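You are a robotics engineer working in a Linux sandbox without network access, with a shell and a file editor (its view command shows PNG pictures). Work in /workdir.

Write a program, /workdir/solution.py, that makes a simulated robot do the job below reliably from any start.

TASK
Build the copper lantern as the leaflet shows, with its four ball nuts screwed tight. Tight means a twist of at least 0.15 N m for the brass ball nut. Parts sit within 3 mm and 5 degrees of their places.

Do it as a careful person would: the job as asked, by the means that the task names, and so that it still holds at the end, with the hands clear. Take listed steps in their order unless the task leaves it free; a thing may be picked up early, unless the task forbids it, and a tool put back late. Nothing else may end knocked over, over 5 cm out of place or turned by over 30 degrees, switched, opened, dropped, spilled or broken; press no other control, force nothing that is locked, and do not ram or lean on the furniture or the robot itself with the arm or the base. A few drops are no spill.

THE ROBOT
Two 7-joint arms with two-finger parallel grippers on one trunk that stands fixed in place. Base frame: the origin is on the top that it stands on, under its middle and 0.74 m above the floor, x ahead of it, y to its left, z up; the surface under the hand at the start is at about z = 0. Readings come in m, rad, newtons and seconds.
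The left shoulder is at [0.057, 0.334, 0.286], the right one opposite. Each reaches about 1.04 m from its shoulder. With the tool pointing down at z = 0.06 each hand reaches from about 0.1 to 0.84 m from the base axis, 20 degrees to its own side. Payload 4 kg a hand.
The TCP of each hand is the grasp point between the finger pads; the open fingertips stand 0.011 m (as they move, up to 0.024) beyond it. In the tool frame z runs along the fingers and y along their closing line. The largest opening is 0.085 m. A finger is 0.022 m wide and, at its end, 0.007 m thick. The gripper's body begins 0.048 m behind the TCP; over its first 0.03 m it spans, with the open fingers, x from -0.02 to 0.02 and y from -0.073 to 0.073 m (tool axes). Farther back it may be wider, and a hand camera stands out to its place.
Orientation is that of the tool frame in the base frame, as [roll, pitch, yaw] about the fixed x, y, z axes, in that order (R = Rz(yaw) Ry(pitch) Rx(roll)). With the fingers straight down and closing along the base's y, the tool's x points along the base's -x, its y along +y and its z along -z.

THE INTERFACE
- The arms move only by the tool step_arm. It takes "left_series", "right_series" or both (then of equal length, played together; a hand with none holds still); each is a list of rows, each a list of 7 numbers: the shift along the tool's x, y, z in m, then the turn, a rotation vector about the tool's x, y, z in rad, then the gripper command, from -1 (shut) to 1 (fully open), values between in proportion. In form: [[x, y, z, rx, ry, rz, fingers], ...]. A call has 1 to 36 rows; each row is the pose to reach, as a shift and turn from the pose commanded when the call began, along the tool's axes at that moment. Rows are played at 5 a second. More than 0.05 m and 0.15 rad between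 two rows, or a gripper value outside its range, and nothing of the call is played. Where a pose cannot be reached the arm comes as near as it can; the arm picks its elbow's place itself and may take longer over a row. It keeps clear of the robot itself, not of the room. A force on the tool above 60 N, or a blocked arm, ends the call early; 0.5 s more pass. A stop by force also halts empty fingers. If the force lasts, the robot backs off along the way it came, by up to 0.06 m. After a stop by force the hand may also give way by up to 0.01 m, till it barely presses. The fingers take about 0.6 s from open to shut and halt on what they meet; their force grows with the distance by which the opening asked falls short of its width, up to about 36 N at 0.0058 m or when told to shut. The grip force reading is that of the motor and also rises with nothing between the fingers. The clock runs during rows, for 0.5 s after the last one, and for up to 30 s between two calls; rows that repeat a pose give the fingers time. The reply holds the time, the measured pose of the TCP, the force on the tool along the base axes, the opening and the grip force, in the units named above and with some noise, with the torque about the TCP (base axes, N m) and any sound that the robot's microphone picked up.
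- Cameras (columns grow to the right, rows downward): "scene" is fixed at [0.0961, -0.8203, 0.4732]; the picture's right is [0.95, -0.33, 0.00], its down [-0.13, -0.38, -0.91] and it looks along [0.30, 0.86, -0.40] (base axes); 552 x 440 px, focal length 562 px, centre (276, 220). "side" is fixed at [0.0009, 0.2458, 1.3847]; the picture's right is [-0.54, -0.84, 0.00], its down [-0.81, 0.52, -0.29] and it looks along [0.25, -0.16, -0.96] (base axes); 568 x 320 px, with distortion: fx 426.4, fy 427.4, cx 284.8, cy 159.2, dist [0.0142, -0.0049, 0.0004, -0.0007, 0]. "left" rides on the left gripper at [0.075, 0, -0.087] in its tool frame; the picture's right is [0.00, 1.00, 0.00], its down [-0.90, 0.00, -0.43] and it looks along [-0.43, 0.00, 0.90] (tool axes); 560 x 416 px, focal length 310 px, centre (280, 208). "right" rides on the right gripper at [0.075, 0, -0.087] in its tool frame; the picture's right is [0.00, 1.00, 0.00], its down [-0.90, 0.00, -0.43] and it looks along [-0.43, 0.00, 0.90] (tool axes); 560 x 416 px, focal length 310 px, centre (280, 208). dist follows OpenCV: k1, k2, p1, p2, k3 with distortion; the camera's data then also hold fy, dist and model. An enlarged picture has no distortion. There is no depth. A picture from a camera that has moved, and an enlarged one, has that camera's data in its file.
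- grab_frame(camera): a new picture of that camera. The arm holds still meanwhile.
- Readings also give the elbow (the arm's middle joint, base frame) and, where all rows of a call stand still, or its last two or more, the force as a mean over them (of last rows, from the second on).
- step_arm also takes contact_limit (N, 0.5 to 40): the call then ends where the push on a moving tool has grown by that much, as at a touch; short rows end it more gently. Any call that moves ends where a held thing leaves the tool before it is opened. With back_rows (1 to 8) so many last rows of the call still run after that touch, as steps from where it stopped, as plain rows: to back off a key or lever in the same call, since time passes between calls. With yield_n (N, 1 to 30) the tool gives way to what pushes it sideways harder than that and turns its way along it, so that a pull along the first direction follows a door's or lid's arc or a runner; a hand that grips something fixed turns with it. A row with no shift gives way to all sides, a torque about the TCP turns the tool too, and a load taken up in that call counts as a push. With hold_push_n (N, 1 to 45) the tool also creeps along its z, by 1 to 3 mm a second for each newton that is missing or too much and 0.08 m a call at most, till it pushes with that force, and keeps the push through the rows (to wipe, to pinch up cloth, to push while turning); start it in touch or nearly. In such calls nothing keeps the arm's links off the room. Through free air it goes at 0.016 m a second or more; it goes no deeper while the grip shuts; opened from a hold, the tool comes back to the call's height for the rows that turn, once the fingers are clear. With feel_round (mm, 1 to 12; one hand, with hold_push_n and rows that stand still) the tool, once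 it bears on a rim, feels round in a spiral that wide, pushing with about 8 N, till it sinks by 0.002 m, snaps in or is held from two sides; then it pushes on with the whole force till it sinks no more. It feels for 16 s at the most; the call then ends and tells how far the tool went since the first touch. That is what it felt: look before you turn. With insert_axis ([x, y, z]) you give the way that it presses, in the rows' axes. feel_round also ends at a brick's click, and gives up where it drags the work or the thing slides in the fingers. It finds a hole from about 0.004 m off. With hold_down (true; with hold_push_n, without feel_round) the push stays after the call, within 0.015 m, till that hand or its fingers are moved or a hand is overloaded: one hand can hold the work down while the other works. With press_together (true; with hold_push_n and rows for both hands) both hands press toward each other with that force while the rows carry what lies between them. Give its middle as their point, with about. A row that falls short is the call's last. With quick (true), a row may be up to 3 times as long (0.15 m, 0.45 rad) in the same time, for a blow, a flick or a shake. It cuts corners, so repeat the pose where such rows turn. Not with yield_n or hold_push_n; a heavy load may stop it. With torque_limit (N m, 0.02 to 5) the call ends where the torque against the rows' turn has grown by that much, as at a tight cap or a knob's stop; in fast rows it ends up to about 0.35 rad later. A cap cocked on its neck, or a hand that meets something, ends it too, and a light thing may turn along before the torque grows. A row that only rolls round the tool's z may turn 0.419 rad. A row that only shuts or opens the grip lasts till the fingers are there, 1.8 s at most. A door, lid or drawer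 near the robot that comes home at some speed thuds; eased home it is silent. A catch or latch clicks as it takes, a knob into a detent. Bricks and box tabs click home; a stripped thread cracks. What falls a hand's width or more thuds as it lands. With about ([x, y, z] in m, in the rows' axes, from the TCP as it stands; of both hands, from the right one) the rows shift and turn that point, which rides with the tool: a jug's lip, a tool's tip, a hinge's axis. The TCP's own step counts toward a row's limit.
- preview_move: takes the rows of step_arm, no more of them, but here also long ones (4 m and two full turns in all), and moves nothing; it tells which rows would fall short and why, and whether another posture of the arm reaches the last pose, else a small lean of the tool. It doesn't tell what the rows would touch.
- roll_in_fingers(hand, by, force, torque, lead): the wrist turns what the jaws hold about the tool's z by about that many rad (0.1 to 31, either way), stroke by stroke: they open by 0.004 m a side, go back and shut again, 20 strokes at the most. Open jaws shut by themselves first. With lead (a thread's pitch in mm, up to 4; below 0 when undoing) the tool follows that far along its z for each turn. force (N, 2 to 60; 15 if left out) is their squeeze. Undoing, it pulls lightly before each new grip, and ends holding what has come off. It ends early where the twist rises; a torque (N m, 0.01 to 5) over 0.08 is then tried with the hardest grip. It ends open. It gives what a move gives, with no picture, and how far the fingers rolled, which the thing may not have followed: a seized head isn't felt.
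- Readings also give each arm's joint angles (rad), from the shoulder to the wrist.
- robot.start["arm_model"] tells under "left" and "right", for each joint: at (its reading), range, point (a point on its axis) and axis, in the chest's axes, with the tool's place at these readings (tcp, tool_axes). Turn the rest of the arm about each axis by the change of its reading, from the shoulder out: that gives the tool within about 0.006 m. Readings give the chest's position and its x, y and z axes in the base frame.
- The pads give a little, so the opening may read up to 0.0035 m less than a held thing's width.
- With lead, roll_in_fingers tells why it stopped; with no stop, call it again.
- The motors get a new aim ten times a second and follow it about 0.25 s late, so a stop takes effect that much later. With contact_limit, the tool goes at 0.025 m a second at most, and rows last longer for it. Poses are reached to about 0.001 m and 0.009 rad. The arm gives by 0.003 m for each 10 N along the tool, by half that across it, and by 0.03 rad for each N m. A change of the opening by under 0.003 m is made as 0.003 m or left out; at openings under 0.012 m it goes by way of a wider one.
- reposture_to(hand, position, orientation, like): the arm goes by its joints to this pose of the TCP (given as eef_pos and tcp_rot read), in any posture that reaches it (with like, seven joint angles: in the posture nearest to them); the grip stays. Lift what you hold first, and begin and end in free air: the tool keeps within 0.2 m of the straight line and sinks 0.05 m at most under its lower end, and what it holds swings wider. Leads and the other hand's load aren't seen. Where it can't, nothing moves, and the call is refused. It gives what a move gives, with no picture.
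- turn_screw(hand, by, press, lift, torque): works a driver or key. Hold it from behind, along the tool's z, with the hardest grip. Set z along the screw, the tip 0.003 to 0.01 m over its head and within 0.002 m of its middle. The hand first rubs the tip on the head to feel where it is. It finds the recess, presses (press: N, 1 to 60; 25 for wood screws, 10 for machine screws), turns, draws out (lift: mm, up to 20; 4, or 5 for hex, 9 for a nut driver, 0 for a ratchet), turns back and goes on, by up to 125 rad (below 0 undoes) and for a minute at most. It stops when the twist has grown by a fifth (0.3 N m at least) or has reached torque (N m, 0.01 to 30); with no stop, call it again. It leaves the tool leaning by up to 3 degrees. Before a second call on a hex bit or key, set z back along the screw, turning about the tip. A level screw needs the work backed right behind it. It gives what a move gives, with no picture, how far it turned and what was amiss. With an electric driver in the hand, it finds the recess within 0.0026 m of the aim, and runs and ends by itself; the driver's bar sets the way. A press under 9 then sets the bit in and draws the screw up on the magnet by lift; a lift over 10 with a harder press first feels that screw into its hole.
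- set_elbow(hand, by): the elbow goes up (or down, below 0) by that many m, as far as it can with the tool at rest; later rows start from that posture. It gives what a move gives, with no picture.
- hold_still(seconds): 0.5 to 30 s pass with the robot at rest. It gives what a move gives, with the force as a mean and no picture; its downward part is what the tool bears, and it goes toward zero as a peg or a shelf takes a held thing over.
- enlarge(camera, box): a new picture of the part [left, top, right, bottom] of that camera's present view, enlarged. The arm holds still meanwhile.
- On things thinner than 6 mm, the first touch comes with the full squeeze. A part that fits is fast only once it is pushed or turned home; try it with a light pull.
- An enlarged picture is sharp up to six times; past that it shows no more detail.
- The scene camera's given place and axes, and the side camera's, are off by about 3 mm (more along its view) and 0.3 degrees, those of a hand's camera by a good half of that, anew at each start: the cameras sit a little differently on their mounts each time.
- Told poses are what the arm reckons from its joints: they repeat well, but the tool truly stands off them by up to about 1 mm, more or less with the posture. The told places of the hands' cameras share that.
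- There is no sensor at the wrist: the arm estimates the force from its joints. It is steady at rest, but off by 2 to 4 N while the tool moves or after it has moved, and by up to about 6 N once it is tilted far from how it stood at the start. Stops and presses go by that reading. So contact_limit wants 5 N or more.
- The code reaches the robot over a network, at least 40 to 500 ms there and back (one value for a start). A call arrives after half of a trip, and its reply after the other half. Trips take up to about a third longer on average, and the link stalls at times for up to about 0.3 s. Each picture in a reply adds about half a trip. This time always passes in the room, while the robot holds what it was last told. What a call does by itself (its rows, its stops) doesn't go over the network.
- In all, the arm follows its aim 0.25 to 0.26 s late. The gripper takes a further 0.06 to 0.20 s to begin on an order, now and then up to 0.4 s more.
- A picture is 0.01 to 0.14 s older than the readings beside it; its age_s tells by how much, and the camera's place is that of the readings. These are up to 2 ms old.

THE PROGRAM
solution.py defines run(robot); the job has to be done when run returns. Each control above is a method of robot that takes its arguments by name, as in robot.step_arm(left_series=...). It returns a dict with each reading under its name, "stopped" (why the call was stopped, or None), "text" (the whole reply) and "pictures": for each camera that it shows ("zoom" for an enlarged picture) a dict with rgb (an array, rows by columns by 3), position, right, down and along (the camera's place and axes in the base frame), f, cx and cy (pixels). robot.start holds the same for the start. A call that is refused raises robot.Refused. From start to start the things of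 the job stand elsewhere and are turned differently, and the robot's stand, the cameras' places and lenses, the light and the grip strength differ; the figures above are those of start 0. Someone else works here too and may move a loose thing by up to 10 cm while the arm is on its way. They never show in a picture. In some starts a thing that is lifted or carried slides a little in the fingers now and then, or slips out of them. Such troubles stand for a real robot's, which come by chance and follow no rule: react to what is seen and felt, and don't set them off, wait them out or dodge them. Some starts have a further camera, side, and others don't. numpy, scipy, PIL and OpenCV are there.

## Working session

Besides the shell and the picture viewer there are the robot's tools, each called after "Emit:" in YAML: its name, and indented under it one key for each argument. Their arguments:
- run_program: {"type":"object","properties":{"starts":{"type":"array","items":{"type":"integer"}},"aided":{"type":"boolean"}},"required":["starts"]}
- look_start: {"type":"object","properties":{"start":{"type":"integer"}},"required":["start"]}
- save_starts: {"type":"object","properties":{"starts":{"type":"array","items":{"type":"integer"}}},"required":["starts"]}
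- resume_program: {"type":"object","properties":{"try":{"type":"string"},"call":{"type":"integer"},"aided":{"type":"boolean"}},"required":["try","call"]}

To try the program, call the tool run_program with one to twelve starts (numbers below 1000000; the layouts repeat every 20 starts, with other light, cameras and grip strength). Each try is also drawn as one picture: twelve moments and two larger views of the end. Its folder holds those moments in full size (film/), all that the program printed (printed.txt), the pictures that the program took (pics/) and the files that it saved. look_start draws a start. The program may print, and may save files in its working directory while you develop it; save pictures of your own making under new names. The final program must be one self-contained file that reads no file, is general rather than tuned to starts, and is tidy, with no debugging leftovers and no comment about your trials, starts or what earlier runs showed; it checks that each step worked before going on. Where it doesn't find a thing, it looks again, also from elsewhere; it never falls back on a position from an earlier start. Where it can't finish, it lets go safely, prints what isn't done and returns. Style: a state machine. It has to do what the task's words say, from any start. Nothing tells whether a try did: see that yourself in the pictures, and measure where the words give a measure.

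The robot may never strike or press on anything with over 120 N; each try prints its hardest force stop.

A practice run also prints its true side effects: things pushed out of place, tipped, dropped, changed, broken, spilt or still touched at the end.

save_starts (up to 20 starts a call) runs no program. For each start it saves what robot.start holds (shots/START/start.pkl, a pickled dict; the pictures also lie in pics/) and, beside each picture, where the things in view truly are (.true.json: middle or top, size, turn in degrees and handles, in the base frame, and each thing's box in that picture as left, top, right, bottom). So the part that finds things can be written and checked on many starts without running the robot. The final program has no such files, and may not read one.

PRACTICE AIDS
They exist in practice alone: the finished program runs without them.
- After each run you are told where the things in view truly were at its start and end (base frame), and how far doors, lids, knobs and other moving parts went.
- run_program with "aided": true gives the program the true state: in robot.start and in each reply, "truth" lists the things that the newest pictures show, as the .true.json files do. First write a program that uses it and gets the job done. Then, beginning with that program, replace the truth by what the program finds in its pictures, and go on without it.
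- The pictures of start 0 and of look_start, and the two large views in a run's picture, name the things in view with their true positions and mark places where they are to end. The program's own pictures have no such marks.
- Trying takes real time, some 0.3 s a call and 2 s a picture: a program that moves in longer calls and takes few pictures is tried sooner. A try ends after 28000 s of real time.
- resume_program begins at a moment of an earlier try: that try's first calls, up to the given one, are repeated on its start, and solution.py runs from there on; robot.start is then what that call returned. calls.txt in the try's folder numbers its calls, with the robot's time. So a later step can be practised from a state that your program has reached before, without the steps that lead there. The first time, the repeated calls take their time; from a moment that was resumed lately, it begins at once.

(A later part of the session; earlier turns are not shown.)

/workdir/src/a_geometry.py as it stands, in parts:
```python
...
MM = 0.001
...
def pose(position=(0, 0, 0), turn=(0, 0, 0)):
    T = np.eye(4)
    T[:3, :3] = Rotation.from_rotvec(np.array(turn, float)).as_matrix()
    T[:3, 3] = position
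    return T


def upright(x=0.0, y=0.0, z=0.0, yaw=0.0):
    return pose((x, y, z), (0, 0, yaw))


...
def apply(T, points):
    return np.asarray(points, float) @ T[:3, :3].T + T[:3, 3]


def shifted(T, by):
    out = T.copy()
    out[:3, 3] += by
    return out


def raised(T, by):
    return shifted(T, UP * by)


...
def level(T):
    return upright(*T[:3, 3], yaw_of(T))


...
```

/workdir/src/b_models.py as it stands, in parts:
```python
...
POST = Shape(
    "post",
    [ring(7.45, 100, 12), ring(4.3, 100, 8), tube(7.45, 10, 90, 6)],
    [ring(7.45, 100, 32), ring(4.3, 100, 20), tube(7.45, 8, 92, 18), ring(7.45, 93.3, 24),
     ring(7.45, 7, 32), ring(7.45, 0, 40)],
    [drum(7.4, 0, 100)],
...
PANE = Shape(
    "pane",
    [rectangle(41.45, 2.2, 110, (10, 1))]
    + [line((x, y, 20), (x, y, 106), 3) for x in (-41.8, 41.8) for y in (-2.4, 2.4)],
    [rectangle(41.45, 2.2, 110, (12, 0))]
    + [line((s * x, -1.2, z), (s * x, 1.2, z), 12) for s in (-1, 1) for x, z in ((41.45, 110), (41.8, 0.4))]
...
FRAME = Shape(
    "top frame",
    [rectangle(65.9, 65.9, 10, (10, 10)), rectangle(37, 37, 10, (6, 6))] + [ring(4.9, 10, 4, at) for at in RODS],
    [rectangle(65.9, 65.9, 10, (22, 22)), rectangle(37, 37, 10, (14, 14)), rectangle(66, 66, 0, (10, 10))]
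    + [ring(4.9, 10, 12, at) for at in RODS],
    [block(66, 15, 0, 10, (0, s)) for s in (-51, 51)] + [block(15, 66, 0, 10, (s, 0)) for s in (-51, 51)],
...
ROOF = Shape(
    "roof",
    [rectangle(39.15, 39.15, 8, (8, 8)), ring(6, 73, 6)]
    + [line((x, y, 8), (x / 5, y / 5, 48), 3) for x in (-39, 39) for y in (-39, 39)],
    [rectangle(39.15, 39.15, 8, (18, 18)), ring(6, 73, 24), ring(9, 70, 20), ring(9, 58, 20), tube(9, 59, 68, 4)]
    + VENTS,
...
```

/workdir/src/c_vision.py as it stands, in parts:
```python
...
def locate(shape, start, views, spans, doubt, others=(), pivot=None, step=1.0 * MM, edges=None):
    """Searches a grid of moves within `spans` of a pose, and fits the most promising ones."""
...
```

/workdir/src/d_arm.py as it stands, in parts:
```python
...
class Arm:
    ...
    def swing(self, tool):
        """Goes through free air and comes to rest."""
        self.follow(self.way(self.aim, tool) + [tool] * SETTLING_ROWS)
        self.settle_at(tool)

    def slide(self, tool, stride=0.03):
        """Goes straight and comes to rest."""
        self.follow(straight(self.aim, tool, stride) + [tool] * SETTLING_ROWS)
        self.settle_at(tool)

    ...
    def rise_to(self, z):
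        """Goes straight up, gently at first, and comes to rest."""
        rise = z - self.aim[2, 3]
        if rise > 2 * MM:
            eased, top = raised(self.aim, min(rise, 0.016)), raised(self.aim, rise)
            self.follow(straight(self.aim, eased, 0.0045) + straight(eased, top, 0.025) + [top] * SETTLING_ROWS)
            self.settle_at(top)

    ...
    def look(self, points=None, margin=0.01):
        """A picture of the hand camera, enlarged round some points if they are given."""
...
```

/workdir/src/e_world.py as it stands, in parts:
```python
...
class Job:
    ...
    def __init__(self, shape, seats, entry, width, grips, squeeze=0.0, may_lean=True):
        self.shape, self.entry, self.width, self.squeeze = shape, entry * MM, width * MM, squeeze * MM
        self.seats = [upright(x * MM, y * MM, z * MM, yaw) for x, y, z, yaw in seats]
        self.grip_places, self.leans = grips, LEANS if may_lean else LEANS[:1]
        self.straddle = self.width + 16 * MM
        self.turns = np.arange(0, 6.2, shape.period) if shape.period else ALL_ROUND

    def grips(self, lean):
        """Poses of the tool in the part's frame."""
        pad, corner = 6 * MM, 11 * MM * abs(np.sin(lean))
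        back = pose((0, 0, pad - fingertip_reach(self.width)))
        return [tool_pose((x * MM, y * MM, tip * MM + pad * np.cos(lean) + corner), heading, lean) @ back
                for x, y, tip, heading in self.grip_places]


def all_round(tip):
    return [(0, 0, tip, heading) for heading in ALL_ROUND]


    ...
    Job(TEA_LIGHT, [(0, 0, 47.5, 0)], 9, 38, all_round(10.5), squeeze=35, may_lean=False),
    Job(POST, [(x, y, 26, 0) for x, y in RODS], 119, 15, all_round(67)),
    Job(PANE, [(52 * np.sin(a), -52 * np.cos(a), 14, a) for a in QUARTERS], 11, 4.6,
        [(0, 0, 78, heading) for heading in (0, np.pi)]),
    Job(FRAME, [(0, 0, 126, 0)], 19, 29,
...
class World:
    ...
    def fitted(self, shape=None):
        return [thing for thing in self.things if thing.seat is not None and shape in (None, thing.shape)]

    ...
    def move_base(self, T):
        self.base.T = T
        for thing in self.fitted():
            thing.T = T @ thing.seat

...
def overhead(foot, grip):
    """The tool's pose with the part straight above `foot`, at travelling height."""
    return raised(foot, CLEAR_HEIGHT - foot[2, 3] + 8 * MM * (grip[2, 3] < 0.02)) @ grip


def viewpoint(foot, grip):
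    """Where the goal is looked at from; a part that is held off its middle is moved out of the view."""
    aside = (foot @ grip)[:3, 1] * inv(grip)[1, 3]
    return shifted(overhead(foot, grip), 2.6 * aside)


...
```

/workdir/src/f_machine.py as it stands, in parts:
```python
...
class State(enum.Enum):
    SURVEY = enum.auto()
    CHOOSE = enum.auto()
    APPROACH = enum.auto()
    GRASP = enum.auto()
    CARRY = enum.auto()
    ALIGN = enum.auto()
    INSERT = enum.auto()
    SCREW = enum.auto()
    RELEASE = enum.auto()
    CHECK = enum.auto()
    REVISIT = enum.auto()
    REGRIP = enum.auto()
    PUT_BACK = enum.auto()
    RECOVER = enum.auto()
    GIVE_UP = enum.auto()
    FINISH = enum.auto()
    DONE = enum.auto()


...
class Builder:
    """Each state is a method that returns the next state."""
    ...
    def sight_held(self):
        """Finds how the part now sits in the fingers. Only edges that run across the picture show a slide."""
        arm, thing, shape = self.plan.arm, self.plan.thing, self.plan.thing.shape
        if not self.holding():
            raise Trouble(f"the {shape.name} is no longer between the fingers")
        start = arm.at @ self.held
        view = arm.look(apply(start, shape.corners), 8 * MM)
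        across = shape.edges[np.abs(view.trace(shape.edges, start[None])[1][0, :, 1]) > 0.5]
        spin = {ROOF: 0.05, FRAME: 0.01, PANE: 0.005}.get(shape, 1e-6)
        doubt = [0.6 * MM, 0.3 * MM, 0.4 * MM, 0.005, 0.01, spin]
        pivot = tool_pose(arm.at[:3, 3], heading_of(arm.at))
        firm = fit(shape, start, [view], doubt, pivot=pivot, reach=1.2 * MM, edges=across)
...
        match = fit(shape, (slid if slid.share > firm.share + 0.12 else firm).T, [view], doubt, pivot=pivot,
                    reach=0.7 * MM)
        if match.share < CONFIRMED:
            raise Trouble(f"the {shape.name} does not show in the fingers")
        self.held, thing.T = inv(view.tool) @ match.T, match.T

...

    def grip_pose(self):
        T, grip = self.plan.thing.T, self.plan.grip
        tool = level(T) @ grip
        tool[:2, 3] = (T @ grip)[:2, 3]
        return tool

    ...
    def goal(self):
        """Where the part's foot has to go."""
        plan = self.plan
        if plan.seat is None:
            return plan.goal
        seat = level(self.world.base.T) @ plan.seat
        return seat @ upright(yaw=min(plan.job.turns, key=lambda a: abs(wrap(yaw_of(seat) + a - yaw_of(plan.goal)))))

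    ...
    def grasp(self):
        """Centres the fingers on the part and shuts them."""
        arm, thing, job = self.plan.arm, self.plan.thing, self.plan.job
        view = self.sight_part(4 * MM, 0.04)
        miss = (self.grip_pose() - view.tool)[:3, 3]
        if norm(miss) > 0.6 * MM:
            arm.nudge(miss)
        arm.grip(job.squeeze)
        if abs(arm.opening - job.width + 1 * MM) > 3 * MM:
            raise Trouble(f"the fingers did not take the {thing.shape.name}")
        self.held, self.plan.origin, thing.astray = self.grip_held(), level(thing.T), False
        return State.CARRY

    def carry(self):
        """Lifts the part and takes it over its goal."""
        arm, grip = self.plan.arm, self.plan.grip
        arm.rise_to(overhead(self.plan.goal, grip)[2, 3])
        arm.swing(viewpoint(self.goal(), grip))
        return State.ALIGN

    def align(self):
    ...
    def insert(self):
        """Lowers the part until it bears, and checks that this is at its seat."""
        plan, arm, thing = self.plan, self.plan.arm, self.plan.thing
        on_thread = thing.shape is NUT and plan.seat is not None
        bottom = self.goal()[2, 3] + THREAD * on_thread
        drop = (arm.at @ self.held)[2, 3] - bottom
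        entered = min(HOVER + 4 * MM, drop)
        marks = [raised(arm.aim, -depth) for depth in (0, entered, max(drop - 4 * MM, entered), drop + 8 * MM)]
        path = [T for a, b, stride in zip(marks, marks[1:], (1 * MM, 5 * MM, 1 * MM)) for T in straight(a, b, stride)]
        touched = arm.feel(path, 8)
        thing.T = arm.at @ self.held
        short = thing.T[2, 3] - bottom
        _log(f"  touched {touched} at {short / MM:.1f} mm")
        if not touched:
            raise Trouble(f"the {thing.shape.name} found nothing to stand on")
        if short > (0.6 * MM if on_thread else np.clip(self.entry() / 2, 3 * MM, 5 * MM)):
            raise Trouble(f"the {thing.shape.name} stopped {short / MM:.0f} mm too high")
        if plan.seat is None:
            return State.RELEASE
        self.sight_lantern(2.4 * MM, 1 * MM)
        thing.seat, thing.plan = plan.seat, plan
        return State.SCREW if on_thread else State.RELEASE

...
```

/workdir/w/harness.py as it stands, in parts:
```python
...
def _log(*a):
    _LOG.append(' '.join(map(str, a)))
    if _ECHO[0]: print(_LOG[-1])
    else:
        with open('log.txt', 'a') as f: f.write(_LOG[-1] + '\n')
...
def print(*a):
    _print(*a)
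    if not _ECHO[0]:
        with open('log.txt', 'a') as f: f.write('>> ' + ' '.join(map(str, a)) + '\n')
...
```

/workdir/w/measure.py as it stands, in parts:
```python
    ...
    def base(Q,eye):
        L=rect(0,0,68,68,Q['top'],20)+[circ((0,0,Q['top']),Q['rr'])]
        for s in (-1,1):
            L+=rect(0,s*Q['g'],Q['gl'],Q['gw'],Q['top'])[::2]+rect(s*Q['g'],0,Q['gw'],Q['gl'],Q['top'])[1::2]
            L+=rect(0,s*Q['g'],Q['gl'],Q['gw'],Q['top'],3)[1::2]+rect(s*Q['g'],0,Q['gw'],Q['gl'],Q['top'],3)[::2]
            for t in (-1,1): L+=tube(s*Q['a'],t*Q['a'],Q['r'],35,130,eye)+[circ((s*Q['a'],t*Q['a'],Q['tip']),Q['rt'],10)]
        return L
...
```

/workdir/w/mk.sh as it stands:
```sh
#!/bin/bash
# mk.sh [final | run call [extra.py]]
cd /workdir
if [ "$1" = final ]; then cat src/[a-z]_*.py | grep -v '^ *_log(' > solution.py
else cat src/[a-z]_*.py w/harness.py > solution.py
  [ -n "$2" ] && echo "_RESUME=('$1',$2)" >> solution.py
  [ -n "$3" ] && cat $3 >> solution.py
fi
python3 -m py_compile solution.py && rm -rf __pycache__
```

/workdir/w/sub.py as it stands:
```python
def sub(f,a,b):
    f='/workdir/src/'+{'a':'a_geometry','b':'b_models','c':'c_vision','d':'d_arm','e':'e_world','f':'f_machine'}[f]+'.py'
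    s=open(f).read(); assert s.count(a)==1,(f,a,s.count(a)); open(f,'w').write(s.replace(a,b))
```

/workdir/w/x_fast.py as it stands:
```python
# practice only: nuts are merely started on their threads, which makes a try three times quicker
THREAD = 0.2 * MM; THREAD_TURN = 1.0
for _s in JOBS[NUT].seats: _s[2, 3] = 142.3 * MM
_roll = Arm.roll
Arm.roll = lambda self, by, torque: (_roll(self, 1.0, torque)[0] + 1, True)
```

View /workdir/w/a.png

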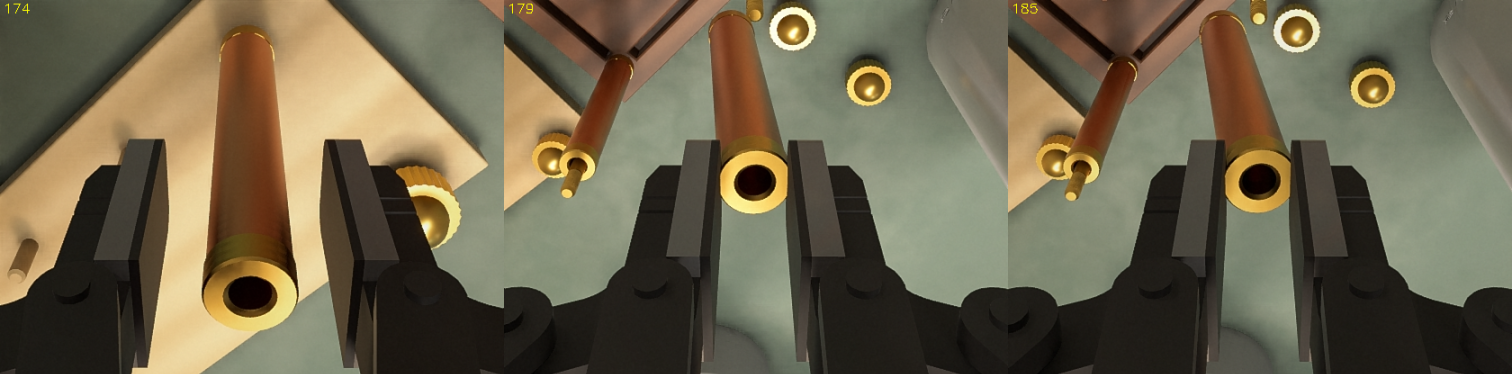

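```bash
cd /workdir/w; cat > /tmp/e.py <<'E'
import sys; sys.path.insert(0,'/workdir/w')
from sub import sub
sub('e','119, 15, all_round(67))','119, 15, all_round(54))')
sub('e','[(0, 0, 78, heading)','[(0, 0, 70, heading)')
sub('e','''        self.straddle = self.width + 16 * MM
''','''        self.straddle, self.depth = self.width + 16 * MM, shape.height - grips[0][2] * MM
''')
sub('f','''        slid = locate(shape, start @ pose((0, 0, -9 * MM)), [view], (3 * MM, 0, 12 * MM, 0, 0.03, 0),
                      [2 * MM, 0.3 * MM, 12 * MM, 0.005, 0.015, spin], pivot=pivot, step=0.7 * MM, edges=across)
''','''        slid = locate(shape, raised(start, -room / 2), [view], (3 * MM, 0, room / 2 + 6 * MM, 0, 0.03, 0),
                      [2 * MM, 0.3 * MM, room, 0.01, 0.015, spin], pivot=pivot, step=0.7 * MM, edges=across)
''')
sub('f','''        start = arm.at @ self.held
        view = arm.look(apply(start, shape.corners), 8 * MM)
''','''        start, room = arm.at @ self.held, max(self.plan.job.depth - self.slide(), 4 * MM)
        view = arm.look(np.vstack([apply(T, shape.corners) for T in (start, raised(start, -room))]), 6 * MM)
''')
sub('f','''    def grip_pose(self):''','''    def slide(self):
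        """How far the held part has slid down in the fingers."""
        return -(self.plan.grip @ self.held)[2, 3]

    def grip_pose(self):''')
sub('f','''    def carry(self):
        """Lifts the part and takes it over its goal."""
        arm, grip = self.plan.arm, self.plan.grip
        arm.rise_to(overhead(self.plan.goal, grip)[2, 3])
        arm.swing(viewpoint(self.goal(), grip))
        return State.ALIGN
''','''    def lift(self):
        """Lifts the part and checks the hold; one that has slid too far goes back, to be taken anew."""
        plan = self.plan
        plan.arm.rise_to(overhead(plan.goal, plan.grip)[2, 3])
        self.sight_held()
        if self.slide() > plan.job.depth / 2 and plan.goal is not plan.origin and not self.retries:
            print(f"LIFT: the {plan.thing.shape.name} has slid by {self.slide() / MM:.0f} mm")
            return State.PUT_BACK
        return State.CARRY

    def carry(self):
        """Takes the part over its goal."""
        arm, over_goal = self.plan.arm, raised(viewpoint(self.goal(), self.plan.grip), self.slide())
        arm.rise_to(over_goal[2, 3])
        arm.swing(over_goal)
        return State.ALIGN
''')
sub('f','''    CARRY = enum.auto()''','''    LIFT = enum.auto()
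    CARRY = enum.auto()''')
sub('f','''level(thing.T), False
        return State.CARRY''','''level(thing.T), False
        return State.LIFT''')
sub('f','''        if not touched:
            raise''','''        if not touched and plan.seat is not None:
            raise''')
E
python3 /tmp/e.py; cat t_plan.py; cat t_hold.py
```

```text
exec(open('ev.py').read())
for s in sys.argv[1:] or range(20):
    b=_load('world_%s.pkl'%s,None); W=b.world; W.room=W.room.astype(float); out=[]; t0=time.time()
    for job in LEAFLET:
        o=[]
        while W.free_seats(job):
            pl=list(itertools.islice(Planner(W,b.arms,job).best_first(),1))
            if not pl: o.append('NONE'); th=W.loose(job.shape)[0]; th.seat=W.free_seats(job)[0]; th.T=W.base.T@th.seat; continue
            p=pl[0]; l=np.degrees(lean_of(p.grip)); o.append("%s%.0f%s%s"%(p.arm.side[0],p.cost,'/%.0f'%l if abs(l)>1 else '',''))
            if p.seat is None: o[-1]+='@'; p.thing.T=p.goal; p.thing.stagings+=1
            else: p.thing.seat=p.seat; p.thing.T=W.base.T@p.seat
        out.append(' '.join(o))
    print(s,' | '.join(out),'%.0fs'%(time.time()-t0))
exec(open('ev.py').read())
from collections import defaultdict
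S=defaultdict(list); TV=defaultdict(list); rng=np.random.default_rng(0)
only=sys.argv[1].split(',') if len(sys.argv)>1 and sys.argv[1]!='all' else None
for run in sys.argv[2:] or ['012_start%d'%s for s in range(8)]:
    r=Run(run)
    for n,b,share in r.holds():
        sh=b.plan.job.shape
        if only and NAMES[sh] not in only: continue
        FLIP=[False]; h0=b.held.copy(); del _FITS[:]
        with quiet():
            try: b.sight_held()
            except Trouble as e: pass
        h1=b.held.copy(); d=np.r_[(h1-h0)[:3,3],turn_of(h1@inv(h0))]*1e3; sh0=[f[4].share for f in _FITS]
        errs=[]; A=b.plan.arm.at; t=r.truth(n+1,sh,apply(A@h1,sh.middle)); tv=np.array([(A[:3,:3].T@(apply(A@h,sh.middle)-t['centre']))[[0,2]]*1e3 for h in (h0,h1)]).ravel() if t else np.zeros(4); TV[NAMES[sh]].append(tv)
        for k in range(2):
            FLIP[0]=True
            mv=np.array([rng.uniform(-2,2),0,0])*MM-h1[:3,2]*rng.uniform(2,10)*(-1 if sh is PANE else 1)*MM; b.held=inv(pose(mv,(0,rng.uniform(-.02,.02),0)))@h1; r.R.n=n
            with quiet():
                try: b.sight_held()
                except Trouble: pass
            errs.append(np.r_[(b.held-h1)[[0,2],3]*1e3,mv[2]*1e3,[f[4].share for f in _FITS[-3:]]])
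        bad=[e for e in errs if abs(e[0])>.7 or abs(e[1])>2]
        S[NAMES[sh]].append([share,max(sh0),len(bad),*d])
        if abs(d[0])>1 or abs(d[2])>1.5 or max(sh0)<.7 or bad: print(run[4:],n,NAMES[sh],'%.2f'%share,np.array(sh0),d[[0,2,4]],'vs truth',tv.round(1),*[e[:3].round(1) for e in bad])
for k,v in S.items():
    v=np.array(v); print(k,len(v),'grasp share',np.percentile(v[:,0],[0,10,50]),'held',np.percentile(v[:,1],[0,10,50]),'bad',v[:,2].sum(),'median',np.median(v[:,3:],0),'mad',1.48*np.median(np.abs(v[:,3:]-np.median(v[:,3:],0)),0))
for k,v in TV.items(): print(k,'vs truth mean',np.mean(v,0),'sd',np.std(v,0))
```

```bash
cd /workdir/w; cat > /tmp/e.py <<'E'
import sys; sys.path.insert(0,'/workdir/w')
from sub import sub
sub('f','''        if not touched and plan.seat is not None:
            raise''','''        if not touched:
            raise''')
sub('f','drop + 8 * MM)]','drop + 15 * MM)]')
E
python3 /tmp/e.py; ls -la world_0.pkl; timeout 500 python3 t_plan.py 2>&1 | tail -22
```

```text
-rw-r--r-- 1 agent agent 1333155 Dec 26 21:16 world_0.pkl
0 l0 | r1 | l1 l1 l1 l1 | l1 l1 l1 l0 | l1 | r1 l2 r2 r6/-10@ l2 | r0 4s
1 l0 | r6/-10@ l1 | l1 l1 l1 l1 | r1 r1 l2 r1/-10 | l1 | l1 r1 l2 r5@ l2 | r0 5s
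2 r0 | r6/-10@ r1 | l1 l1 l1 l1 | l1 l1 l1 l0 | l3 | l1 r4 r6/-10@ r2 l15/10@ r2 | r0 13s
3 r1/-10 | r2 | l1 r1 l1 l1 | r1 r2 r2/-10 r1/-10 | l1 | l1 r3 l8/-20@ l1 r10/-40@ l2 | r0 6s
4 l0 | r1 | l1 r1 l1 l1 | l1 r1 l1 l0 | l1 | r1 l2 r2 r2 | r0 3s
5 l0 | r1 | l1 l1 l1 l1 | r1 r1 r1 r0 | r1 | r1 l2 r2 r2 | r0 3s
6 l0 | r1 | l1 l1 r1 r1 | l1 r1 r2 r0 | r1 | l1 r1 r1 r2 | r0 3s
7 r0 | l1 | l1 l1 l1 l1 | r1 l1 l1 l0 | l1 | l2 r3 r7/-20@ l2 l7/-20@ l2 | r0 6s
8 l0 | r1 | l1 l1 r1 l1 | r1 r1 r1 r0 | l1 | r1 l2 r3 l7/-10@ l2 | r0 4s
9 l0 | r1 | l1 l1 l1 l1 | r1 l1 r1 r0 | l1 | r1 l1 r2 r2 | r0 3s
10 r0 | l1 | l1 l1 l1 l1 | l1 l1 l1 r1/-10 | l1 | r1 r2 l2 r6/-10@ r2 | l0 4s
11 l0 | l1 | l1 l1 l1 l1 | l1 l1 l2 r0 | l1 | r1 r4 l7 l6/-20@ l2 | r0 4s
12 r0 | l1 | l1 l1 l1 r1 | r1 r1 r1 r0 | l1 | r2 r2 l2 l2 | r0 3s
13 l0 | r6/-10@ r1 | l1 l1 l1 l1 | l1 l1 r1 l0 | r1 | l2 l7 r6/-20@ l2 l8/20@ l2 | r0 7s
14 l0 | r7/-30@ l1 | l1 l1 l1 l1 | l2 r2/-10 r2/-10 r2/-10 | l2 | r2 r2 l2 l4 | r0 4s
15 r0 | r1 | l1 l1 l1 l1 | r1 r1 l1 r0 | l1 | l1 r2 r2 r2 | r0 3s
16 r0 | r1 | l1 l1 l1 l1 | r1 l1 r1 r0 | r1 | r1 l2 l2 r3 | r0 3s
17 r0 | r1 | r1 l1 r1 r1 | r1 r1 l1 r0 | l1 | l2 r2 l2 r3 | r0 3s
18 r0 | r1 | l1 l1 l1 l1 | r1 r1 r1 r0 | l1 | r1 r1 l2 r6/-10@ r2 | l0 4s
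19 r0 | l1 | l1 l1 l1 l1 | l1 r1 r1 l0 | l1 | r1 l1 r2 l7 | r0 3s
```

```bash
cd /workdir/w; cat x_fast.py > x_fast3.py; cat >> x_fast3.py <<'E'
_lift, _choose, _DONE = Builder.lift, Builder.choose, set()
def _h(self): return int(abs(self.robot.start['left_eef_pos'][0] * 1e4 + self.robot.start['right_eef_pos'][1] * 1e4))
def _l2(self):
    s = _lift(self); sh = self.plan.thing.shape; pick = (POST, PANE, FRAME, PANE, ROOF, POST)[_h(self) % 6]
    if sh is pick and 'pb' not in _DONE: _DONE.add('pb'); _log('  FORCED put back'); return State.PUT_BACK
    return s
def _c2(self):
    k = len(self.world.fitted())
    if k == (0, 3, 7, 10, 12, 15, 1)[_h(self) % 7] and 'mv' not in _DONE:
        _DONE.add('mv'); a = _h(self); r = (12, 25, 60)[a % 3] * MM; _log('  FORCED base belief', r)
        s = _choose(self); self.world.move_base(shifted(self.world.base.T @ upright(yaw=.15), r * np.array([np.cos(a), np.sin(a), 0]))); return s
    return _choose(self)
Builder.lift, Builder.choose = _l2, _c2
E
./mk.sh "" "" w/x_fast3.py
```

```text
(no output)
```

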